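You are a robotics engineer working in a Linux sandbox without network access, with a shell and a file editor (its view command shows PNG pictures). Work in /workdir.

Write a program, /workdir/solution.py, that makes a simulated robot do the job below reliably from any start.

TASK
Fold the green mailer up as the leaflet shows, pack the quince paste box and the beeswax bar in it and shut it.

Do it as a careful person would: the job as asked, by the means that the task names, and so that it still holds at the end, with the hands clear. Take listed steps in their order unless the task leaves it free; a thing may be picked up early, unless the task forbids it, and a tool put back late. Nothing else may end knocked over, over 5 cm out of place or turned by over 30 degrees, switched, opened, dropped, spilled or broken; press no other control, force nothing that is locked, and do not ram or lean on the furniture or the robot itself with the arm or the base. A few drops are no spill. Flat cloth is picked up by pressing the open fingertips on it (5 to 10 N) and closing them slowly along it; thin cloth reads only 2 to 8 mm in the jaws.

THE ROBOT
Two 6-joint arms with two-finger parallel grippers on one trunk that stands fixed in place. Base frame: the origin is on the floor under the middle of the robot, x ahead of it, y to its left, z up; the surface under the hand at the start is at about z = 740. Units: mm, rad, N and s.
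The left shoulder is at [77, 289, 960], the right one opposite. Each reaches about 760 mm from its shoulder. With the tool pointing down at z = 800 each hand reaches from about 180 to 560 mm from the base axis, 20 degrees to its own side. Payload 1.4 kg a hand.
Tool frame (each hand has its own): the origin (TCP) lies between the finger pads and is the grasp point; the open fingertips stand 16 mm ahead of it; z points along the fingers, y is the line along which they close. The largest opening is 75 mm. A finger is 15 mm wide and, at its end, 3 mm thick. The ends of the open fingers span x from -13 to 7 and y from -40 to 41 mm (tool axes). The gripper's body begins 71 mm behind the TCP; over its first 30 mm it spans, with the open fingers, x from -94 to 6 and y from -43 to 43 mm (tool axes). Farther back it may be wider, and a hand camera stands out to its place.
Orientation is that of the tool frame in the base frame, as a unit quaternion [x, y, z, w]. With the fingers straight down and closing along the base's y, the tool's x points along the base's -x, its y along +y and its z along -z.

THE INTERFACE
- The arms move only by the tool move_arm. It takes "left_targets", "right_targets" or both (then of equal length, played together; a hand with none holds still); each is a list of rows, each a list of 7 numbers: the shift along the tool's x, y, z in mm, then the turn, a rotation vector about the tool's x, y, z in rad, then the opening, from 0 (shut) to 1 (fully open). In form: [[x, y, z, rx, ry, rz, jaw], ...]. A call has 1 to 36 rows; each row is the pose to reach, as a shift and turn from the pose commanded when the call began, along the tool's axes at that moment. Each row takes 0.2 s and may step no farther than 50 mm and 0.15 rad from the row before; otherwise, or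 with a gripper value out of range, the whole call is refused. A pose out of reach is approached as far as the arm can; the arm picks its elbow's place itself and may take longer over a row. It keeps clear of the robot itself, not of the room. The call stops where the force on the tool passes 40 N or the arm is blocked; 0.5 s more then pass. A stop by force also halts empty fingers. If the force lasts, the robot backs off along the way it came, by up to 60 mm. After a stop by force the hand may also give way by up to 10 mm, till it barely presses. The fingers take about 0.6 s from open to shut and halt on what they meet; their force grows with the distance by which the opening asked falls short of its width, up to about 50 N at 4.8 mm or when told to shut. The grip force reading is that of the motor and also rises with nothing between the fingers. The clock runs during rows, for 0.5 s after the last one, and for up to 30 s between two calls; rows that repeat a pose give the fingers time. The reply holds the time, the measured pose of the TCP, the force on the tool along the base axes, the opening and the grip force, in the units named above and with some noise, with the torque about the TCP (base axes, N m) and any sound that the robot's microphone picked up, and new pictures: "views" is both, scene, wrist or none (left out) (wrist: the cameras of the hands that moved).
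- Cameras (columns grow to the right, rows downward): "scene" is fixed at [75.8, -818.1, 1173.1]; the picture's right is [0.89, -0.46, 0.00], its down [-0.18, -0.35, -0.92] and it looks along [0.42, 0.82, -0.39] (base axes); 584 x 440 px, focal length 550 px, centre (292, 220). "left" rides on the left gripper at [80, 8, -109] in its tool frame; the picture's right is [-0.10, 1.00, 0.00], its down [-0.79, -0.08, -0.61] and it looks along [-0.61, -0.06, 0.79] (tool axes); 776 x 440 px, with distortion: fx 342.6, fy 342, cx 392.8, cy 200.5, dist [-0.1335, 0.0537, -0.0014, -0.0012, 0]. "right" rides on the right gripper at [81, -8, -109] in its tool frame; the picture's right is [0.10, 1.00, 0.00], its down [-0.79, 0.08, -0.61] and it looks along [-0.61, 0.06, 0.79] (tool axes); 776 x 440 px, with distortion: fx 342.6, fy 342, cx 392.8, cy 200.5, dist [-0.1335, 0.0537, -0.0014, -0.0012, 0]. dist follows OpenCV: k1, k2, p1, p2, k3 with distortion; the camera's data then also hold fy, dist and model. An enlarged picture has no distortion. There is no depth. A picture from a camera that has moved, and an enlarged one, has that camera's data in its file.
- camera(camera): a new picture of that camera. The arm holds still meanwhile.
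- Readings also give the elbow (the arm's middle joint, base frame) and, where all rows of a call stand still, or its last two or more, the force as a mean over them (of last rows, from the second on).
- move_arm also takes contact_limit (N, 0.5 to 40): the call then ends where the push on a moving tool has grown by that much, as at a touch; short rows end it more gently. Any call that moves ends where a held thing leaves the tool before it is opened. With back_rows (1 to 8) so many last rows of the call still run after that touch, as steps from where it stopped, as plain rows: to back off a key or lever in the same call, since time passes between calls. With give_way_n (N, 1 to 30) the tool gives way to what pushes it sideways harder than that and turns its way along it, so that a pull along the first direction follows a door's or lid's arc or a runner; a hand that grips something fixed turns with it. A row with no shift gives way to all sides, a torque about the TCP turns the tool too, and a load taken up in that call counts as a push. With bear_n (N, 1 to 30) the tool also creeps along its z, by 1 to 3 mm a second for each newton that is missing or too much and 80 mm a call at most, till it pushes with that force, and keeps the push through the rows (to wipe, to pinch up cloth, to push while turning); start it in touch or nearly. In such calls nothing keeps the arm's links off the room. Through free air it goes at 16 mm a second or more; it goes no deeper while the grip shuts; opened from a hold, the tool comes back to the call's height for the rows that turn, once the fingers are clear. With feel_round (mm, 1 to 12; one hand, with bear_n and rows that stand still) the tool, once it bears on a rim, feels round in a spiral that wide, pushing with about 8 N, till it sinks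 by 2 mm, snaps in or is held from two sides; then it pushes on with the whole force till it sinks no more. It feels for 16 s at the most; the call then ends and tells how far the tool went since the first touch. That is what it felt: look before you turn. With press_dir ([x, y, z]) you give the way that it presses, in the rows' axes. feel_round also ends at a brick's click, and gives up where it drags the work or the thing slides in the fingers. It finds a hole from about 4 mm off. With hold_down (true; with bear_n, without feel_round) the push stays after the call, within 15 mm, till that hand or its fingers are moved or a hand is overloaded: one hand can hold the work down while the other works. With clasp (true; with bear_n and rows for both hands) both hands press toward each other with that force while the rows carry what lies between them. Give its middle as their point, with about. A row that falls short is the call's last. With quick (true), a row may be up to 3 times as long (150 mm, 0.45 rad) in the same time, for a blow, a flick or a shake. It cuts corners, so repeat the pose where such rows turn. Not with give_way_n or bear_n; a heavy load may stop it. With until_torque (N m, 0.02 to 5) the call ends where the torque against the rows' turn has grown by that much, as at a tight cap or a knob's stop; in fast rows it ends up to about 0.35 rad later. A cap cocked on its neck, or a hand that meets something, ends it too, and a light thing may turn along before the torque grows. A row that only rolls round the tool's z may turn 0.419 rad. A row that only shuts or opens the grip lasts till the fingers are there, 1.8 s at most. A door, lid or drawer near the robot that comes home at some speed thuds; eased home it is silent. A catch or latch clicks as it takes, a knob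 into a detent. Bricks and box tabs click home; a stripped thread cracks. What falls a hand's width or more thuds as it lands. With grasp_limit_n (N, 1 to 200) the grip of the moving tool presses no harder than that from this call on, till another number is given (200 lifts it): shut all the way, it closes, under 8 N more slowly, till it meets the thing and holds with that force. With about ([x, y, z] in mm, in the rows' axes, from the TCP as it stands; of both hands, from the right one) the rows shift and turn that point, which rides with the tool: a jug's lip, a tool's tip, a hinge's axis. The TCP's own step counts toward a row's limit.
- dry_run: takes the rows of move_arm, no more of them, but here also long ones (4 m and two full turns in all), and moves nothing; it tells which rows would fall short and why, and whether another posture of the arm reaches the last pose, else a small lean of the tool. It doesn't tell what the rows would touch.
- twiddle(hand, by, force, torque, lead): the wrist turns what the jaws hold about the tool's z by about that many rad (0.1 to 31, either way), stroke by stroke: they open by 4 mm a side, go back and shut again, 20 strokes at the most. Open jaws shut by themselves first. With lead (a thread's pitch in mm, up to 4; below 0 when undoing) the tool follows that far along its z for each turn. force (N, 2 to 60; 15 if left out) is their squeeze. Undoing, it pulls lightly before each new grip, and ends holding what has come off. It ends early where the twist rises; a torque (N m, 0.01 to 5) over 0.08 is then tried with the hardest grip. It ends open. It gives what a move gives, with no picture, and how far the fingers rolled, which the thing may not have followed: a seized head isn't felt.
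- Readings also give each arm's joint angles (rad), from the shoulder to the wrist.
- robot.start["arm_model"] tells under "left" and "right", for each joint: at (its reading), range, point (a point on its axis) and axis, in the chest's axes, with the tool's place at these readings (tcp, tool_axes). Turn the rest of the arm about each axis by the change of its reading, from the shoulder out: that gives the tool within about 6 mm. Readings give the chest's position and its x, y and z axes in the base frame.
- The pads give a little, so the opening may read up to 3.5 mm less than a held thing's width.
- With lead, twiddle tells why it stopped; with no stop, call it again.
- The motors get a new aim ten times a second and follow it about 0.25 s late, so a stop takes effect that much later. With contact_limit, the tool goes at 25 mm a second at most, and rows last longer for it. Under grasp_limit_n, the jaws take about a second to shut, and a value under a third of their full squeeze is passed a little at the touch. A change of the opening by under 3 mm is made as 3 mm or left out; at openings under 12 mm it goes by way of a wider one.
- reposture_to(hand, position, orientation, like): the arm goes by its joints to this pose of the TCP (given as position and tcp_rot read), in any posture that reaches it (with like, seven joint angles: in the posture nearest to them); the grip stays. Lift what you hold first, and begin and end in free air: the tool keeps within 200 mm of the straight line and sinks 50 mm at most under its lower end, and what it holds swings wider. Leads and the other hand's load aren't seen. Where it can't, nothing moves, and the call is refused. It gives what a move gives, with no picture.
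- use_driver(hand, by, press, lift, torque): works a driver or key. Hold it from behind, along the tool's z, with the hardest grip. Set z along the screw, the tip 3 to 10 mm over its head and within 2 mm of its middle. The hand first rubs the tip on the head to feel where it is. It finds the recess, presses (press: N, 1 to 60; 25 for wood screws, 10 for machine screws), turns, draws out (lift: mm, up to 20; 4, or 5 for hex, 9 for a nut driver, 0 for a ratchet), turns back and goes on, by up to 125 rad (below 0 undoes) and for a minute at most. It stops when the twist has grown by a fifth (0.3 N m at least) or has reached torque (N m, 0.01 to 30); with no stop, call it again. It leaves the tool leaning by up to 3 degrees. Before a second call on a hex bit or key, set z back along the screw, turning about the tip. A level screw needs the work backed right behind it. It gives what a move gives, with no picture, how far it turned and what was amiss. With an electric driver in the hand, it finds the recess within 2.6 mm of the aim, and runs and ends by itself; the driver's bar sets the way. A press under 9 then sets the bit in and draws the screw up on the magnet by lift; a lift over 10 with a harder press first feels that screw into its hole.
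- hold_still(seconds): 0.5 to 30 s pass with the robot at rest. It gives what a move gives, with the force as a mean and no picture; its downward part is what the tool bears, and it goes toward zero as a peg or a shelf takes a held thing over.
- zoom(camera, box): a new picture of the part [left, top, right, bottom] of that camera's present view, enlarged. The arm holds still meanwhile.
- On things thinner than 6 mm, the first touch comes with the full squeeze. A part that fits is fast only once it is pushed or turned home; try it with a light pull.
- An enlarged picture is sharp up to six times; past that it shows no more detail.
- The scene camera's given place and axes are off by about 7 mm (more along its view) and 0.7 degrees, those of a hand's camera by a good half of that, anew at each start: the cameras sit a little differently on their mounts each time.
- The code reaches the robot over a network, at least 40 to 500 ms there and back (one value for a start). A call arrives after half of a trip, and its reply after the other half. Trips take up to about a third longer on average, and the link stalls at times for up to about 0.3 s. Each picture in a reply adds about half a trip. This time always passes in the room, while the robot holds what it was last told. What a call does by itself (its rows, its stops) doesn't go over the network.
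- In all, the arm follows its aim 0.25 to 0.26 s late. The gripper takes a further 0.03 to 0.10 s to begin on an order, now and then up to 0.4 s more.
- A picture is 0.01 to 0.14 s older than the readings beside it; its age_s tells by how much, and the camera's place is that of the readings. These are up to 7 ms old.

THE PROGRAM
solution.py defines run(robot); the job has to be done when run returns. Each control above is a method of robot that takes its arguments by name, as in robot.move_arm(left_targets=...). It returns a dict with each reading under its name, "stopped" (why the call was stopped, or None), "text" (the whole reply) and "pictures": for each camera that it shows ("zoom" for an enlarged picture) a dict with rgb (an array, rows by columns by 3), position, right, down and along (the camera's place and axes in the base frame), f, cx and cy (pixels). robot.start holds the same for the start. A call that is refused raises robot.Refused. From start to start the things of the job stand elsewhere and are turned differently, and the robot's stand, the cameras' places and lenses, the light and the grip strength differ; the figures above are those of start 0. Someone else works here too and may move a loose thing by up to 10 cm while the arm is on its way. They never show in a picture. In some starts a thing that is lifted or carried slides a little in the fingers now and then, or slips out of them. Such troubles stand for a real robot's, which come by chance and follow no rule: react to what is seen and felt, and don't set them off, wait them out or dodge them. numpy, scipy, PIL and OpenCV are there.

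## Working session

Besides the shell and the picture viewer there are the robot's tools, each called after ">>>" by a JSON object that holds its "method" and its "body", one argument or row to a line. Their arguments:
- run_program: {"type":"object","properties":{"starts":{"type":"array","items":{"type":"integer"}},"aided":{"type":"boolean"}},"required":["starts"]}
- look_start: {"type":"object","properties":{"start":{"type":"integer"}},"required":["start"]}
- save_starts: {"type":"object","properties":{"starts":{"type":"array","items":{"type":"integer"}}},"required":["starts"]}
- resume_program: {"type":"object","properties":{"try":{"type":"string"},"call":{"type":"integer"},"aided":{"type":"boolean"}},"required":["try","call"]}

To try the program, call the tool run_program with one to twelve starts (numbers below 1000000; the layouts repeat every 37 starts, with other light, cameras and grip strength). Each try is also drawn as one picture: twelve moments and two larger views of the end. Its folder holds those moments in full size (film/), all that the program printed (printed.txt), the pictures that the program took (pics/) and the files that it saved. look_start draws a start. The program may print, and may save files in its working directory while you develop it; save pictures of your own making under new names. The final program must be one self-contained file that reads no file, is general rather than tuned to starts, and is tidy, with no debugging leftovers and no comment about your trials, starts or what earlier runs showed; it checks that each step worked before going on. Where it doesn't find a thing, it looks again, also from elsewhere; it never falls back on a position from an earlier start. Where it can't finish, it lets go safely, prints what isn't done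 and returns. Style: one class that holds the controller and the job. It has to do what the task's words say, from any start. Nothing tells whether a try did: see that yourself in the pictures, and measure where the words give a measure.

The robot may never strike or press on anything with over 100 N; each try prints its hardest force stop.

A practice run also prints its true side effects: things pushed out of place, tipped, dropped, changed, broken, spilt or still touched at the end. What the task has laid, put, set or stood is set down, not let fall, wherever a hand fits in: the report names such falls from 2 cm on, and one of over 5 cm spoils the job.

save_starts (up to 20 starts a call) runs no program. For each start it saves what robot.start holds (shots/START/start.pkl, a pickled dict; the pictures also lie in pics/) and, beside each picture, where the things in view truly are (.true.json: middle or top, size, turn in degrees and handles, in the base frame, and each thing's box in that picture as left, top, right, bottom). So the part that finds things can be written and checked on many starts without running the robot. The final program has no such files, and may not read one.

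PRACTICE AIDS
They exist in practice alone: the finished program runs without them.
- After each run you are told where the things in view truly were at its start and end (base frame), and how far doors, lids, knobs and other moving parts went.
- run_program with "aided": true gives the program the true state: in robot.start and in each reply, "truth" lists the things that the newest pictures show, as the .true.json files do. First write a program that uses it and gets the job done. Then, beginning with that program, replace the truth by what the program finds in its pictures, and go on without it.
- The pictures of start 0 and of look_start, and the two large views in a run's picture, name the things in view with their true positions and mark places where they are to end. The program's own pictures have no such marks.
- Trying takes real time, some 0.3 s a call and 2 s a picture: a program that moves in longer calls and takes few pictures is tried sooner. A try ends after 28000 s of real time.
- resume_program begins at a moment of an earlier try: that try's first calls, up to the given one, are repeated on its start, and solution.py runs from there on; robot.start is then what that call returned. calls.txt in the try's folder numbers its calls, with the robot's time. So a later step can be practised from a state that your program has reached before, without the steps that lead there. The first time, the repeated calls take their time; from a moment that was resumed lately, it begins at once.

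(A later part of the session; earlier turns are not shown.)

```bash
cd /workdir; ls; wc -l job.py; cat solution.py; sed -n 1,400p job.py
```

```text
__pycache__
dev
job.py
pics
runs
shots
solution.py
start0
1408 job.py
import sys
sys.path.insert(0,'/workdir/dev')
from watch import *
def run(robot):
    go(robot)
"""Folds a one-piece card mailer with two arms, packs two goods in it and shuts it.

Lengths are in mm and angles in degrees. The mailer's frame lies under the middle of its base, with u along the
front wall and v toward the lid; s is the sign of u at one of its sides. A pose is (position, rotation, opening)."""
import cv2
import numpy as np
from scipy import ndimage
from scipy.spatial.transform import Rotation

HANDS = ("left", "right")
SIDE = {"left": 1, "right": -1}
X, Y, Z = np.eye(3)
TABLE = 740.0
CARD = 3.0
OPEN = 75.0
STIFFNESS = 4.0  # N/mm, of an arm along z
SAG = np.array([0, 2.0, 2.6, 8.6, 8.6, 0]) / 1000  # of each joint, per mm of lever
FLAW_SPREAD = np.array([1, 1.5, 2, 2.5, 2.5, 2.5, 0.6, 0.6, 4, 4, 4])
MOUNT_SPREAD = np.array([3.5, 3.5, 3.5, 0.35, 0.35, 0.35])

# The gripper's shape in the tool frame.
FINGER = np.array([(5.8, 14.9, -28.8), (5.8, 6.7, -6.8), (5.8, 2.9, 16.2), (4.3, 0, 17.2), (-7.5, 0, 14.2),
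                   (-17.7, 0, 2.2), (-37, 0, -27.8), (-47.7, 0, -42.8)])
FINGER_ROOT = np.array([(7, 0, -62), (7, 31, -62), (-70, 0, -62), (-70, 31, -62)])
BODY = np.array([(x, y, z) for x, wide, z in ((-94, 50, -62), (-3, 50, -62), (-94, 50, -100), (-30, 50, -100),
                                              (-74, 30, -230), (-14, 30, -230)) for y in (wide, -wide)], float)

# Each good's length, width, height and range of hue.
GOODS = {"quince paste box": (85.0, 48.0, 19.0, (13, 26)), "beeswax bar": (78.0, 42.0, 18.0, (33, 54))}

# One half of the flat mailer's outline, and one of the four slots in its base.
HALF = [(0, -124), (95, -124), (125, -119.5), (149.5, -106), (149.5, -60), (164, -60), (164, -56), (232, -53.5),
        (232, 53.5), (164, 56), (164, 60), (149.5, 60), (149.5, 106), (125, 119.5), (87, 125), (109, 134),
        (128.5, 150.5), (142, 174.5), (142, 212.5), (87, 231.5), (87, 238.5), (82.5, 238.5), (82.5, 279),
        (77, 291.5), (64.5, 297), (0, 297)]
OUTLINE = np.array(HALF + [(-u, v) for u, v in HALF[-2:0:-1]], float)
SLOT = [(89.2, 18.5), (89.2, 43), (93.8, 43), (93.8, 18.5)]
EARS = {1: "back ear", -1: "front ear"}


# ---------------------------------------------------------------- geometry

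def unit(vector):
    return np.asarray(vector, float) / np.linalg.norm(vector)


def sin(degrees):
    return np.sin(np.radians(degrees))


def cos(degrees):
    return np.cos(np.radians(degrees))


def tan(degrees):
    return np.tan(np.radians(degrees))


def wrap(degrees):
    return (degrees + 180) % 360 - 180


def spin(axis, degrees):
    return cv2.Rodrigues(np.radians(degrees) * np.asarray(axis, float))[0]


def frame(z, x):
    z = unit(z)
    x = unit(x - z * (x @ z))
    return np.column_stack([x, np.cross(z, x), z])


def tilted(ahead, tilt):
    """A tool that points down, its tips leading along `ahead` by the tilt and its camera behind them."""
    return frame(-Z + ahead * tan(tilt), -ahead)


def leaning(toward, lean, tilt):
    """A tool whose pads face along `toward`, its tips leading that way by `lean` and away from the robot by `tilt`."""
    across = np.cross(toward, Z)
    return spin(across, lean) @ tilted(across * np.sign(across[0]), tilt)


def tip_at(point, tool, jaw=0.0, facing=None):
    """The pose that puts the middle of the fingertips, or the tip of the pad that faces that way, on the point."""
    aside = 0 if facing is None else -np.sign(tool[:, 1] @ facing) * jaw / 2
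    return np.asarray(point, float) - tool @ (0, aside, 16), tool, jaw


def along_line(corners, spacing):
    """Points along a line of corners, with the line's direction at each."""
    found = []
    for a, b in zip(corners, corners[1:]):
        count = int(np.linalg.norm(b - a) // spacing)
        found += [(a + (b - a) * (i + 0.5) / count, unit(b - a)) for i in range(count)]
    return found


# ---------------------------------------------------------------- the arms

def linkage(hand, position, rotation):
    """The arm at this tool pose: a point on each joint's axis, the axes, and how far (rad) it stays from its limits."""
    z = rotation[:, 2]
    foot = np.array([60, 300 * SIDE[hand], 960.0])
    wrist = position - 166.7 * z - 43.8 * rotation[:, 0]
    out = unit((wrist - foot) * (1, 1, 0))
    across = np.array([-out[1], out[0], 0])
    pitch = np.arctan2(z @ out, z[2]) % (2 * np.pi)
    link = out * np.sin(pitch) + Z * np.cos(pitch)
    axis = out * np.cos(pitch) - Z * np.sin(pitch)
    yaw = np.arctan2(z @ across, link @ z)
    roll = np.arctan2(-axis @ rotation[:, 1], axis @ rotation[:, 0])
    shoulder, knuckle = foot + 20 * out, wrist - 74 * link
    r, h = (knuckle - shoulder) @ out, (knuckle - shoulder)[2]
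    stretch = (r * r + h * h - 264 ** 2 - 252.2 ** 2) / (2 * 264 * 252.2)
    bend = np.arccos(np.clip(stretch, -1, 1))
    lift = np.arctan2(r, h) - np.arctan2(252.2 * np.sin(bend), 264 + 252.2 * np.cos(bend))
    elbow = shoulder + 264 * (out * np.sin(lift) + Z * np.cos(lift))
    margin = min(bend - 0.2 - max(0, stretch - 1), 1.536 - abs(pitch - lift - bend - 0.24),
                 1.536 - abs(yaw), 2.059 - abs(roll))
    points = np.array([foot, shoulder, elbow, knuckle, wrist, wrist])
    return points, np.array([Z, across, across, across, axis, z]), margin


def slack(hand, position, rotation):
    """How far the arm stays from its limits and from the trunk at this pose; below 0 where it cannot get there."""
    camera, body = position + rotation @ (87, 0, -119), position + rotation @ (-40, 0, -82)
    trunk = min(max(camera[0] - 195, camera[2] - 885), max(body[0] - 235, body[2] - 900)) / 100
    return min(linkage(hand, position, rotation)[2], trunk)


def arm_error(hand, position, rotation, flaws):
    """The turn and the shift from the tool's pose as read to its true pose.

    The flaws are six joint offsets, two tilts of the arm's foot and that foot's shift; the joints also sag."""
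    points, axes, _ = linkage(hand, position, rotation)
    sag = SAG * (np.cross(points[4] + 45 * rotation[:, 2] - points, -Z) * axes).sum(1)
    turns = np.vstack([axes, X, Y]) * np.radians(flaws[:8] + np.r_[sag, 0, 0])[:, None]
    shift = np.cross(turns, position - points[[0, 1, 2, 3, 4, 5, 0, 0]]).sum(0) + flaws[8:]
    return cv2.Rodrigues(turns.sum(0))[0], shift


# ---------------------------------------------------------------- the mailer

def mailer_net():
    """The panels as they lie flat: name -> (parent, point on the crease, way out from the crease, corners)."""
    def mirrored(*half):
        return [*half, *((-u, v) for u, v in half[::-1])]

    panels = {"base": (None, None, None, mirrored((98.2, -59), (98.2, 59))),
              "front": ("base", (0, -59), -Y, mirrored((95, -59), (95, -124))),
              "back": ("base", (0, 59), Y, mirrored((95, 59), (95, 124))),
              "lid": ("back", (0, 124), Y, mirrored((87, 124), (87, 238.5))),
              "tuck": ("lid", (0, 238.5), Y, mirrored((82.5, 238.5), (82.5, 279), (77, 291.5), (64.5, 297)))}
    ear = [(95, 62), (149.5, 62), (149.5, 106), (125, 119.5), (95, 122)]
    for s in (1, -1):
        for name, parent, corners in (
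                ("front ear", "front", [(u, -v) for u, v in ear]),
                ("back ear", "back", ear),
                ("wing", "lid", [(87, 125), (109, 134), (128.5, 150.5), (142, 174.5), (142, 212.5), (87, 231.5)]),
                ("outer", "base", [(98.2, -60), (163.3, -60), (163.3, 60), (98.2, 60)]),
                ("rim", ("outer", s), [(163.3, -56), (170.2, -56), (170.2, 56), (163.3, 56)]),
                ("inner", ("rim", s), [(170.2, -55), (232, -53.5), (232, 53.5), (170.2, 55)])):
            panels[name, s] = (parent, (s * corners[0][0], 0), s * X, [(s * u, v) for u, v in corners])
    return panels


NET = mailer_net()
CREASES = [(name, parent, np.array([*at, CARD / 2]), np.cross(way, Z))
           for name, (parent, at, way, _) in NET.items() if parent]


def panel_borders():
    """Points along the flat panels' borders: panel numbers, points, outward normals, is a cut edge, is in a slot."""
    def on_crease(point, normal):
        return any(abs((point[:2] - at) @ way[:2]) < 0.5 and abs(normal @ way) > 0.99
                   and np.dot(corners, way[1::-1]).min() < point[:2] @ way[1::-1] < np.dot(corners, way[1::-1]).max()
                   for parent, at, way, corners in NET.values() if parent)

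    loops = [(0, [(u * a, v * b) for u, v in SLOT], -1) for a in (1, -1) for b in (1, -1)]
    loops += [(number, corners, 1) for number, (*_, corners) in enumerate(NET.values())]
    found = []
    for number, corners, sense in loops:
        corners = np.array([(*corner, 0) for corner in corners + corners[:1]], float)
        for point, direction in along_line(corners, 4.5):
            normal = np.cross(direction, Z)
            normal *= sense * np.sign(normal @ (point - corners.mean(0)))
            found.append((number, point, normal, not on_crease(point, normal), sense < 0))
    return tuple(map(np.array, zip(*found)))


PANEL, BORDER, OUTWARD, CUT, IN_SLOT = panel_borders()


def folded(place, angles):
    """Rotations and offsets of all panels in the base frame, for a mailer at (x, y, yaw) with these crease angles."""
    frames = {"base": (spin(Z, place[2]), np.array([*place[:2], TABLE]))}
    for name, parent, hinge, axis in CREASES:
        turn = spin(axis, angles.get(name, 0))
        rotation, offset = frames[parent]
        frames[name] = rotation @ turn, offset + rotation @ (hinge - turn @ hinge)
    return tuple(map(np.array, zip(*frames.values())))


def carried(frames, numbers, points):
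    """Points given in the frames of these numbers, in the base frame."""
    return np.einsum("nij,nj->ni", frames[0][numbers], points) + frames[1][numbers]


def first_hit(panels, eye, points):
    """How far toward each point (1: at the point) the line of sight meets card; infinite where it meets none."""
    nearest = np.full(len(points), np.inf)
    for rotation, offset, (*_, corners) in zip(*panels, NET.values()):
        origin, rays = (eye - offset) @ rotation, (points - eye) @ rotation
        t = (CARD * (origin[2] > CARD / 2) - origin[2]) / rays[:, 2]
        edges = np.roll(corners, -1, 0) - corners
        off = (origin + rays * t[:, None])[:, None, :2] - corners
        sides = edges[:, 0] * off[..., 1] - edges[:, 1] * off[..., 0]
        inside = (t > 0) & ((sides >= 0).all(1) | (sides <= 0).all(1))
        nearest[inside] = np.minimum(nearest, t)[inside]
    return nearest


# ---------------------------------------------------------------- pictures

def sight(picture):
    """A view: the picture, its camera's axes (right, down and along as columns), and what is green or wood in it."""
    axes = Rotation.from_matrix(np.column_stack([picture[k] for k in ("right", "down", "along")])).as_matrix()
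    red, green, blue = cv2.split(cv2.GaussianBlur(np.ascontiguousarray(picture["rgb"]).astype("f"), (0, 0), 0.7))
    excess = green - 0.75 * red - 0.25 * blue
    return dict(picture, axes=axes, position=np.array(picture["position"], float), excess=excess,
                green=np.clip((excess / (green + 8) - 0.08) / 0.14, 0, 1), wood=(red > 1.15 * blue + 5) & (excess < 0))


def corrected(view, mount, flaws=None):
    """The view of a hand's camera, put where that camera truly is."""
    position, axes = view["position"], view["axes"]
    if flaws is not None:
        turn, shift = arm_error(view["hand"], *view["tool"], flaws)
        position, axes = view["tool"][0] + shift + turn @ (position - view["tool"][0]), turn @ axes
    return dict(view, position=position + axes @ mount[:3], axes=axes @ spin(mount[3:], 1))


def project(view, points):
    """The pixels of base-frame points; NaN for points far outside the lens' field."""
    d = (points - view["position"]) @ view["axes"]
    x, y = d[..., 0] / d[..., 2], d[..., 1] / d[..., 2]
    r2 = x * x + y * y
    k1, k2, p1, p2, _ = view.get("dist", np.zeros(5))
    scale = np.where((d[..., 2] > 10) & (r2 < 6), 1 + k1 * r2 + k2 * r2 * r2, np.nan)
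    x, y = x * scale + 2 * p1 * x * y + p2 * (r2 + 2 * x * x), y * scale + p1 * (r2 + 2 * y * y) + 2 * p2 * x * y
    return np.stack([view["cx"] + view["f"] * x, view["cy"] + view.get("fy", view["f"]) * y], -1)


def cast(view, pixels, height):
    """Where the pixels' lines of sight meet the level that far over the table."""
    lens = np.array([[view["f"], 0, view["cx"]], [0, view.get("fy", view["f"]), view["cy"]], [0, 0, 1]])
    rays = cv2.undistortPoints(np.float32(pixels), lens, view.get("dist")).reshape(-1, 2)
    rays = np.insert(rays, 2, 1, axis=1) @ view["axes"].T
    drop = TABLE + height - view["position"][2]
    return np.float32(view["position"][:2] + rays[:, :2] * drop / np.minimum(rays[:, 2:], -0.01))


def sample(image, pixels):
    flat = np.nan_to_num(pixels, nan=-9).reshape(-1, 2)
    return ndimage.map_coordinates(image, flat.T[::-1], float, order=1, cval=np.nan).reshape(pixels.shape[:-1])


def fill_hull(image, pixels):
    pixels = pixels[np.isfinite(pixels[:, 0])]
    if len(pixels):
        cv2.fillConvexPoly(image, cv2.convexHull(np.int32(pixels * 8)), 1, shift=3)


def normals_at(view, points, directions):
    """The picture's normals of edges that run these ways, each to the edge's left."""
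    tangent = project(view, points + directions) - project(view, points)
    return tangent[:, ::-1] * (1, -1) / np.linalg.norm(tangent, axis=1)[:, None]


def mailer_outline(view, panels):
    """The border points where green should end in this view: against the background, a slot or a brown cut edge."""
    rotation, eye = panels[0][PANEL], view["position"]
    above = ((eye - panels[1][PANEL]) * rotation[:, :, 2]).sum(1) > CARD / 2
    flat = BORDER + Z * CARD * above[:, None]
    points = carried(panels, PANEL, flat)
    out = np.einsum("nij,nj->ni", rotation, OUTWARD)
    along = np.cross(out, rotation[:, :, 2]) * np.where(above, 1, -1)[:, None]
    aside = np.cross(along, points - eye)
    aside /= np.linalg.norm(aside, axis=1)[:, None]
    clear = np.isinf(first_hit(panels, eye, points + 2 * aside)) & np.isinf(first_hit(panels, eye, points + 6 * aside))
    brown = IN_SLOT | CUT & (((eye - points) * out).sum(1) > 0.4 * np.linalg.norm(eye - points, axis=1))
    seen = (first_hit(panels, eye, points - 2 * out) > 0.995) & ((aside * out).sum(1) > 0.1)
    normal = normals_at(view, points, along)
    keep = (clear | brown) & seen & np.isfinite(sample(view["green"], project(view, points)) + normal[:, 0])
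    return PANEL[keep], flat[keep], normal[keep]


def finger_outline(view, tool):
    """Points on the open fingers' outline, where green should end when they hang over the mailer."""
    found = [found for s in (1, -1) for found in along_line((FINGER + Y * OPEN / 2)[::s] * (1, s, 1), 2.0)]
    points, directions = map(np.array, zip(*found))
    numbers = np.zeros(len(points), int)
    return numbers, points, normals_at(view, carried(tool, numbers, points), directions @ tool[0][0].T)


def match(view, pixels, normals, reach):
    """Along each normal, the offset of the nearest clear step from green to something else; NaN where there is none."""
    steps = np.arange(-reach - 4, reach + 4.1)
    line = pixels[:, None] + normals[:, None] * steps[:, None]
    green, excess = sample(view["green"], line), sample(view["excess"], line)
    drop = np.nan_to_num((green[:, :-8] + green[:, 2:-6]) / 2 - np.minimum(green[:, 5:-3], green[:, 6:-2]))
    slope = np.nan_to_num(excess[:, 3:-5] - excess[:, 5:-3])
    steps = steps[4:-4]
    best = (drop + 0.1 * slope / (1 + slope.max(1, initial=0)[:, None]) - 0.3 * np.abs(steps) / reach).argmax(1)
    weight = np.maximum(slope, 1e-3) ** 2 * (np.abs(steps - steps[best][:, None]) < 3)
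    return np.where(drop[np.arange(len(best)), best] > 0.45, (weight * steps).sum(1) / weight.sum(1), np.nan)


def fit_edges(model, outline, spread, reaches):
    """Robust Gauss-Newton on edges. `model` turns parameters, 0 give or take `spread`, into views and frames.

    Gives the parameters and, for each view, which of its outline points lie on an edge."""
    x = np.zeros(len(spread))
    for reach in reaches:
        views, frames = model(x)
        picks = [outline(view, frames) for view in views]

        def pixels(x):
            views, frames = model(x)
            return [project(view, carried(frames, *pick[:2])) for view, pick in zip(views, picks)]

        here, normals = pixels(x), np.concatenate([pick[2] for pick in picks])
        matches = [match(view, at, pick[2], reach) for view, at, pick in zip(views, here, picks)]
        slopes = np.column_stack([((np.concatenate(pixels(x + d / 100)) - np.concatenate(here)) * normals).sum(1) * 100
                                  for d in np.diag(spread)])
        usable = np.isfinite(np.concatenate(matches) + slopes.sum(1))
        slopes, offsets = slopes[usable], np.concatenate(matches)[usable]
        step = np.zeros(len(x))
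        for scale in (reach, reach / 2, reach / 4, reach / 4):
            weighted = slopes.T / (1 + ((offsets - slopes @ step) / scale) ** 2) / max(2.5, reach / 2) ** 2
            step = np.linalg.solve(weighted @ slopes + np.eye(len(x)), weighted @ offsets - x / spread)
        x = x + step * spread
    return x, [np.abs(offsets) < 2.5 for offsets in matches]


def share(found):
    """The part of an outline that lies on edges; a short outline counts for less."""
    return found.sum() / max(len(found), 70)


def coverage(views, panels):
    """How well the mailer's silhouette covers what is green in these views and leaves out the rest."""
    points, total = carried(panels, PANEL, BORDER + Z * CARD / 2), 0
    for view in views:
        shape = np.zeros(view["votes"].shape, "u1")
        for pixels in np.split((project(view, points) - 1.5) / 4, np.flatnonzero(np.diff(PANEL)) + 1):
            fill_hull(shape, pixels)
        total += view["votes"][shape > 0].sum()
    return total


def fit_mailer(views, place, angles, free, doubted, stray):
    """Fit the place, good to about `stray`, and the free creases: by the silhouette first, then by the edges.

    A doubted crease is tried through its whole swing. Gives the share of the outline found, the place and the angles."""
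    def panels(x):
        return folded(x[:3], {**angles, **dict(zip(free, x[3:]))})

    def score(x):
        return coverage(views, panels(x)) - 14 * np.minimum(np.abs(x - start) / spread, 3).sum()

    rough = start = np.r_[place, [angles.get(name, 0) for name in free]]
    spread = np.r_[stray, stray, stray / 4, [9.0] * len(free)]
    for sweep, steps in enumerate(((0.5, 1, 1.7), (0.3, 0.8, 1.5), (0.15, 0.4, 0.9), (0.1, 0.3))):
        for name, way in zip([None] * 3 + free * (sweep > 0), np.diag(spread)):
            tried = np.arange(-17, 8) if sweep == 1 and name in doubted else np.r_[0, steps, np.negative(steps)]
            rough = max(rough + tried[:, None] * way, key=score)
    x, found = fit_edges(lambda x: (views, panels(rough + x)), mailer_outline,
                         np.r_[10, 10, 4, spread[3:]], (30, 20, 12, 6, 4, 4))
    return share(np.concatenate(found)), (rough + x)[:3], dict(zip(free, (rough + x)[3:]))


def search_blank(views):
    """The place (x, y, yaw) where the flat mailer best covers what is green and leaves out what is wood."""
    cell, half = 6.0, 48
    xs, ys = np.arange(-100, 950, cell), np.arange(-650, 650, cell)
    ground = np.stack([*np.meshgrid(xs, ys, indexing="ij"), np.full((len(xs), len(ys)), TABLE + CARD)], -1)
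    green, wood = (sum(np.nan_to_num(sample(view[k].astype("f"), project(view, ground))) for view in views)
                   for k in ("green", "wood"))
    green, wood = (np.float32(votes / (green + wood + 0.3)) for votes in (green, wood))
    best = (-np.inf,)
    for yaw in range(0, 360, 4):
        turn = spin(Z, yaw)[:2, :2]
        shape = np.zeros((2 * half + 1,) * 2, "f")
        cv2.fillPoly(shape, [np.int32(np.round((OUTLINE - (0, 70)) @ turn.T / cell + half)[:, ::-1])], 1)
        ring = cv2.dilate(shape, np.ones((7, 7))) - shape
        score = cv2.matchTemplate(green - wood, shape, cv2.TM_CCORR) - cv2.matchTemplate(green, ring, cv2.TM_CCORR)
        i, j = np.unravel_index(score.argmax(), score.shape)
        best = max(best, (score[i, j], *(np.array([xs[i + half], ys[j + half]]) - turn @ (0, 70)), wrap(yaw)))
```

```bash
cd /workdir; sed -n 400,760p job.py
```

```text
        best = max(best, (score[i, j], *(np.array([xs[i + half], ys[j + half]]) - turn @ (0, 70)), wrap(yaw)))
    return np.array(best[1:])


def patches(view, name):
    """The pixels of each patch that has a good's colour."""
    low, high = GOODS[name][3]
    blurred = cv2.GaussianBlur(np.float32(view["rgb"]) / 255, (0, 0), 0.7)
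    hue, rich, light = cv2.split(cv2.cvtColor(blurred, cv2.COLOR_RGB2HSV))
    own = np.uint8(ndimage.binary_opening((hue > low) & (hue < high) & (rich > 0.57) & (light > 0.1), np.ones((2, 2))))
    count, groups = cv2.connectedComponents(cv2.dilate(own, np.ones((9, 9))))
    return [pixels for group in range(1, count) if len(pixels := cv2.findNonZero(own * (groups == group))) >= 40]


def spot_good(views, name, floor=0.0):
    """The patch whose footprint is nearest a good's size: (misfit in mm, middle, yaw), or None."""
    length, width, height, _ = GOODS[name]
    found = []
    for view in views:
        for pixels in patches(view, name):
            hulls = [cv2.convexHull(cast(view, cv2.convexHull(pixels), floor + z)) for z in (0, height)]
            area, foot = cv2.intersectConvexConvex(*hulls)
            if area > 0.3 * length * width:
                middle, size, yaw = cv2.minAreaRect(foot)
                misfit = abs(max(size) - length) + abs(min(size) - width)
                if misfit < 35 and 150 < middle[0] < 760 and abs(middle[1]) < 620:
                    found.append((misfit, np.array([*middle, TABLE + floor]), yaw + 90 * (size[0] < size[1])))
    return min(found, key=lambda good: good[0], default=None)


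class Packer:
    """The controller and the job. A step that cannot be done raises RuntimeError."""

    def __init__(self, robot):
        self.robot = robot
        self.state = robot.start
        self.flaws = {hand: np.zeros(len(FLAW_SPREAD)) for hand in HANDS}
        self.mount = {hand: np.zeros(len(MOUNT_SPREAD)) for hand in HANDS}
        self.aim = {hand: self.pose(hand) for hand in HANDS}
        self.jaw = {hand: min(OPEN, self.state[hand + "_opening"]) for hand in HANDS}
        self.pressing = {}
        self.anchor = {}
        self.clicks = 0
        self.place = self.home = self.centre = self.axes = self.U = self.V = None
        self.angles = {}
        self.loose = ("front", "back", "lid")
        self.parked = {}

    # ------------------------------------------------------------ moving

    def reading(self, hand):
        return (np.array(self.state[hand + "_position"], float),
                Rotation.from_quat(self.state[hand + "_tcp_rot"]).as_matrix())

    def pose(self, hand):
        """Where the tool truly is."""
        position, rotation = self.reading(hand)
        turn, shift = arm_error(hand, position, rotation, self.flaws[hand])
        return position + shift, turn @ rotation

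    def as_read(self, hand, position, rotation):
        """What the arm reads when its tool truly is at this pose."""
        read = position, rotation
        for _ in range(2):
            turn, shift = arm_error(hand, *read, self.flaws[hand])
            read = position - shift, turn.T @ rotation
        return read

    def tip(self, hand, facing=None, aimed=False):
        position, rotation = self.aim[hand] if aimed else self.pose(hand)
        return position - tip_at(np.zeros(3), rotation, self.jaw[hand], facing)[0]

    def opening(self, hand):
        return self.state[hand + "_opening"]

    def sync(self, *hands):
        """Count further moves from where these hands are."""
        for hand in hands:
            self.aim[hand] = self.pose(hand)

    def cut_up(self, ways, step):
        """Each hand's way as poses that are at most a step and a small turn apart; None keeps a value."""
        poses = {hand: [(*self.aim[hand], self.jaw[hand])] for hand in ways}
        for i in range(max(map(len, ways.values()))):
            legs, count = {}, 1
            for hand, way in ways.items():
                start, given = poses[hand][-1], (*way[min(i, len(way) - 1)], None, None)
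                position, rotation, jaw = (old if new is None else new for old, new in zip(start, given))
                by, twist = position - start[0], Rotation.from_matrix(start[1].T @ rotation).as_rotvec(degrees=True)
                count = max(count, int(np.ceil(max(np.linalg.norm(by) / step, np.linalg.norm(twist) / 7.7))))
                legs[hand] = start, by, twist, jaw
            for hand, (start, by, twist, jaw) in legs.items():
                poses[hand] += [(start[0] + by * t, start[1] @ spin(twist, t), jaw)
                                for t in np.arange(1, count + 1) / count]
        return {hand: way[1:] for hand, way in poses.items()}

    def play(self, poses, press, options):
        """One call of move_arm; tells whether it ran to its end."""
        for hand, way in poses.items():
            origin, axes = self.as_read(hand, *self.aim[hand])
            rows = []
            for position, rotation, jaw in way:
                position, rotation = self.as_read(hand, position, rotation)
                turn = Rotation.from_matrix(axes.T @ rotation).as_rotvec()
                rows.append(np.r_[(position - origin) @ axes, turn, np.clip(jaw / OPEN, 0, 1)].tolist())
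            options[hand + "_targets"] = rows
            if "bear_n" in options:
                options["press_dir"] = (press @ axes).tolist()
        try:
            self.state = self.robot.move_arm(views="none", **options)
        except self.robot.Refused:
            return False
        self.clicks += self.state["text"].count("click")
        for hand, way in poses.items():
            self.aim[hand], self.jaw[hand] = way[-1][:2], way[-1][2]
            self.pressing.pop(hand, None)
        if self.state["stopped"] or "out of reach" in self.state["text"]:
            self.sync(*poses)
            for hand in list(self.pressing) if self.state["stopped"] else ():
                self.sync(hand)
                self.lean_on(hand, *self.pressing[hand])
            return False
        for hand in poses if "bear_n" in options else ():
            crept = (self.aim[hand][0] - self.pose(hand)[0])[2] + options["bear_n"] / STIFFNESS
            self.aim[hand] = (self.aim[hand][0] - press * crept / press[2], self.aim[hand][1])
        return True

    def move(self, ways, step=40.0, press=-Z, **options):
        """Lead one or both hands through poses; with bear_n they press along `press` meanwhile."""
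        poses = self.cut_up(ways, step)
        return all(self.play({hand: way[first:first + 36] for hand, way in poses.items()}, press, options)
                   for first in range(0, max(map(len, poses.values())), 36))

    def shift(self, hand, by, **options):
        return self.move({hand: [(self.aim[hand][0] + by,)]}, **options)

    def stay(self, hands, rows, **options):
        return self.move({hand: [(None,)] * rows for hand in hands}, **options)

    def wait(self, seconds):
        self.state = self.robot.hold_still(seconds=seconds)

    def travel(self, goals, height):
        """Up to this height over the table, across and down to each hand's pose."""
        ways = {}
        for hand, (position, rotation, jaw) in goals.items():
            up, over = (np.r_[point[:2], max(point[2], TABLE + height)] for point in (self.aim[hand][0], position))
            ways[hand] = [(up,), (over, rotation, jaw), (position,), (position,), (position,)]
        self.move(ways, step=46)
        self.sync(*goals)

    def rest(self, *hands, height=140.0):
        self.travel({hand: (np.array([340, 330 * SIDE[hand], 900.0]), tilted(X, 10), OPEN) for hand in hands}, height)

    def withdraw(self, hand, by):
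        self.sync(hand)
        self.shift(hand, -self.aim[hand][1][:, 2] * by, step=20)

    def release(self, hand, jaw, by):
        """Take the strain out of a gripping hand, open it this far and draw it back."""
        self.move({hand: [(self.pose(hand)[0], None, jaw)] * 3}, grasp_limit_n=200)
        self.withdraw(hand, by)

    def unload(self, *hands, rise=50.0):
        """Take the sideways strain out of pressing hands, then lift them."""
        self.move({hand: [(np.r_[self.pose(hand)[0][:2], self.aim[hand][0][2]],), (self.pose(hand)[0] + Z * rise,)]
                   for hand in hands})
        self.sync(*hands)

    def land(self, hand, point, tool, jaw=0.0, facing=None, force=4.0, height=60.0):
        """Set a fingertip down on a point, by touch."""
        self.travel({hand: tip_at(point + Z * 30, tool, jaw, facing)}, height)
        self.move({hand: [tip_at(point + Z * 5, tool, jaw, facing)]})
        self.stay([hand], 5, bear_n=force)

    def lean_on(self, hand, force, way=None):
        """Press in stages, by default partly along the fingers, and leave the hand pressing."""
        way = unit(self.aim[hand][1][:, 2] - Z) if way is None else way
        self.pressing.pop(hand, None)
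        for attempt in range(3):
            if all(self.stay([hand], 3, press=way, bear_n=part * force, hold_down=True) for part in (0.5, 0.85, 1)):
                self.pressing[hand] = force, way
                break
        self.anchor[hand] = self.tip(hand)

    def trace(self, hand, path, holder=None, facing=None, limit=40.0, step=20.0):
        """Lead a fingertip through (point, tool, opening), making up for its arm's give and for the holder's drift."""
        for point, tool, jaw in path:
            lag = 1.1 * (self.tip(hand, facing, aimed=True) - self.tip(hand, facing))
            lag *= min(1, limit / max(np.linalg.norm(lag), 1))
            drift = (self.tip(holder) - self.anchor[holder]) * (1, 1, 0) if holder else 0
            self.move({hand: [tip_at(point + drift + lag, tool, jaw, facing)]}, step=step)

    # ------------------------------------------------------------ looking

    def put(self, place):
        """Take this (x, y, yaw) as the mailer's place."""
        self.place = np.array([*place[:2], wrap(place[2])])
        self.centre, self.axes = np.array([*place[:2], TABLE]), spin(Z, place[2])
        self.U, self.V = self.axes[:, 0], self.axes[:, 1]
        self.anchor = {hand: self.tip(hand) for hand in HANDS}

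    def follow(self, holder):
        """Move the mailer's place by as much as it has dragged the hand that holds it."""
        self.put(self.place + (self.tip(holder) - self.anchor[holder]) * (1, 1, 0))

    def spot(self, u, v, z=0.0):
        return self.centre + self.axes @ (u, v, z)

    def local(self, point):
        return (point - self.centre) @ self.axes

    def height_of(self, panel, u, v):
        """How high over the table a point of the flat mailer now is."""
        return carried(folded(self.place, self.angles), [list(NET).index(panel)], [(u, v, 0)])[0, 2] - TABLE

    def at_home(self, leeway=1.0):
        """Whether the mailer lies where both hands can work on it."""
        off = self.place - self.home
        return np.linalg.norm(off[:2]) < 18 * leeway and abs(wrap(off[2])) < 6 * leeway

    def snap(self, hand):
        """A new view from a hand's camera, with both hands' readings."""
        return dict(sight(self.robot.camera(camera=hand)["pictures"][hand]), hand=hand, tool=self.reading(hand),
                    grippers=[(h, self.reading(h), self.opening(h)) for h in HANDS])

    def true_view(self, view):
        return corrected(view, self.mount[view["hand"]], self.flaws[view["hand"]])

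    def masked(self, view):
        """The view with the grippers blanked out, and with coarse votes for and against the mailer."""
        true, hidden = self.true_view(view), np.zeros(view["green"].shape, "u1")
        for hand, (position, rotation), jaw in view["grippers"]:
            turn, shift = arm_error(hand, position, rotation, self.flaws[hand])
            for s in (1, -1):
                finger = (np.vstack([FINGER[::-1], FINGER_ROOT]) + Y * jaw / 2) * (1, s, 1)
                for part in (finger[:7], np.vstack([finger[:2], finger[6:]]), BODY):
                    fill_hull(hidden, project(true, position + shift + part @ (turn @ rotation).T))
        green = np.where(cv2.dilate(hidden, np.ones((7, 7))), np.nan, view["green"])
        votes = np.float32(np.nan_to_num(1.3 * green - 0.3 - 0.7 * view["wood"]))
        return dict(view, green=green, votes=cv2.resize(votes, None, fx=0.25, fy=0.25, interpolation=cv2.INTER_AREA))

    def view(self, hand):
        return self.true_view(self.masked(self.snap(hand)))

    def spread_out(self, x, y, apart, height, lean, tilt):
        """Hold both hands, open, at either side of a point."""
        self.travel({hand: tip_at((x, y + apart * SIDE[hand], TABLE + height), leaning(-Y * SIDE[hand], lean, tilt), OPEN)
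                     for hand in HANDS}, 110)
        self.stay(HANDS, 1)

    def recognise(self, views, *doubted):
        """Update the mailer's place and creases from these views; tells whether it was recognised."""
        free = list(dict.fromkeys([name for name in self.loose if name in self.angles] + list(doubted)))
        fit = fit_mailer(views, self.place, self.angles, free, doubted, 12)
        if fit[0] < 0.7:
            wide = fit_mailer(views, self.place, self.angles, free, doubted, 55)
            fit = wide if wide[0] > fit[0] + 0.08 else fit
        if fit[0] > 0.5:
            self.put(fit[1])
            self.angles.update(fit[2])
        return fit[0] > 0.5

    def look(self, hands, *doubted):
        """Recognise the mailer from where these hands are, or else with the first of them drawn back for a moment."""
        views = [self.view(hand) for hand in hands]
        if self.recognise(views, *doubted):
            return True
        position, rotation = self.aim[hands[0]]
        self.move({hands[0]: [(position - rotation[:, 2] * 60,)] * 3})
        farther = self.view(hands[0])
        self.move({hands[0]: [(position,)] * 2})
        return self.recognise([farther] + views[1:], *doubted)

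    def survey(self, *doubted):
        """Recognise the mailer with both hands clear of it; gives the views."""
        for nearer, apart, height, lean, tilt in ((75, 240, 150, 22, 0), (95, 200, 190, 12, -5), (50, 320, 120, 40, 0)):
            self.spread_out(max(self.centre[0] - nearer, 320), self.centre[1] / 2, apart, height, lean, tilt)
            views = [self.view(hand) for hand in HANDS]
            if self.recognise(views, *doubted):
                return views
        raise RuntimeError("the mailer cannot be made out")

    def fit_arms(self, shots):
        """Fit the cameras' mounts to the fingers, then both arms' flaws to the flat mailer; gives the two worst shares."""
        fingers = []
        for hand in HANDS:
            own = [view for view in shots if view["hand"] == hand]
            view = dict(own[0], **{k: np.max([shot[k] for shot in own], 0) for k in ("green", "excess")})
            tool = view["tool"][1][None], view["tool"][0][None]
            self.mount[hand], found = fit_edges(lambda x: ([corrected(view, x)], tool), finger_outline,
                                                MOUNT_SPREAD, (30, 20, 10, 5, 4, 4))
            fingers.append(share(found[0]))
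        self.flaws = {hand: np.zeros(len(FLAW_SPREAD)) for hand in HANDS}
        start = search_blank([self.true_view(view) for view in shots])
        views = [self.masked(view) for view in shots]

        def model(x):
            flaws = dict(zip(HANDS, x[3:].reshape(2, -1)))
            return [corrected(v, self.mount[v["hand"]], flaws[v["hand"]]) for v in views], folded(start + x[:3], {})

        x, found = fit_edges(model, mailer_outline, np.r_[20, 20, 6, FLAW_SPREAD, FLAW_SPREAD], (50, 40, 25, 15, 8, 4, 4))
        self.flaws = dict(zip(HANDS, x[3:].reshape(2, -1)))
        self.put(start + x[:3])
        self.sync(*HANDS)
        return min(fingers), min((share(own) for own in found if len(own) > 70), default=0)

    def calibrate(self):
        """Find the flat mailer, and use it as a target to measure how far the cameras and arms are off their readings.

        Gives the views, and whether the mailer lay well enough under both hands."""
        for attempt in range(3):
            self.spread_out(315, 0, 140, 200, 0, -12)
            shots = [self.snap(hand) for hand in HANDS]
            self.put(search_blank(shots))
            middle = np.clip(self.spot(0, 60)[1], -100, 100)
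            for x, *posture in ((400, 115, 125, 8, 8), (400, 130, 105, 48, 12), (425, 105, 135, 15, 26)):
                self.spread_out(x, middle, *posture)
                shots += [self.snap(hand) for hand in HANDS]
            fingers, mailer = self.fit_arms(shots)
            if mailer > 0.45:
                return [self.true_view(view) for view in shots], fingers > 0.65 and mailer > 0.6
        raise RuntimeError("the flat mailer cannot be made out")

    # ------------------------------------------------------------ the goods

    def find_good(self, name, views=()):
        """A good's place and yaw: from these views, else from new ones along the table, else from the scene camera."""
        seen = spot_good(views, name)
        for x, apart, tilt in ((320, 330, -12), (380, 450, 0), (335, 220, 0), (300, 420, -20)):
            if not seen:
                self.spread_out(x, 0, apart, 190, 0, tilt)
                seen = spot_good([self.view(hand) for hand in HANDS], name)
        seen = seen or spot_good([sight(self.robot.camera(camera="scene")["pictures"]["scene"])], name)
        if not seen:
            raise RuntimeError(f"the {name} is nowhere to be seen")
        return seen[1:]

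    @staticmethod
    def easiest_grip(hand, point, yaw, tilts):
        """The easiest grip across a good: its ease, the fingertips' place, the tool and the way the tool heads."""
        grips = []
        for ahead in (spin(Z, yaw)[:, 0], -spin(Z, yaw)[:, 0]):
            for tilt in tilts:
                for lean in (0, 7, -7):
                    tool = spin(ahead, lean) @ tilted(ahead, tilt)
                    grip = point + Z * (4 + 7 * sin(abs(tilt)) + 24 * sin(abs(lean))) - ahead * tilt / 4.5
                    room = min(slack(hand, tip_at(grip + Z * z, tool)[0], tool) for z in (0, 45))
                    grips.append((min(room, 0.3) - abs(lean) / 50 - abs(tilt - 15) / 500, grip, tool, ahead))
        return max(grips, key=lambda grip: grip[0])

    def draw_in(self, hand, point, name):
        """Press on a good that lies too far out to be gripped, and slide it nearer."""
        out = unit((point - (60, 300 * SIDE[hand], 0)) * (1, 1, 0))
        self.land(hand, point + Z * (GOODS[name][2] + 4), tilted(out, 36), height=90)
        self.shift(hand, -out * 150, step=15, bear_n=5)
        self.unload(hand)

    def holds(self, hand, name):
        return abs(self.opening(hand) - GOODS[name][1] - 1) < 7
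```

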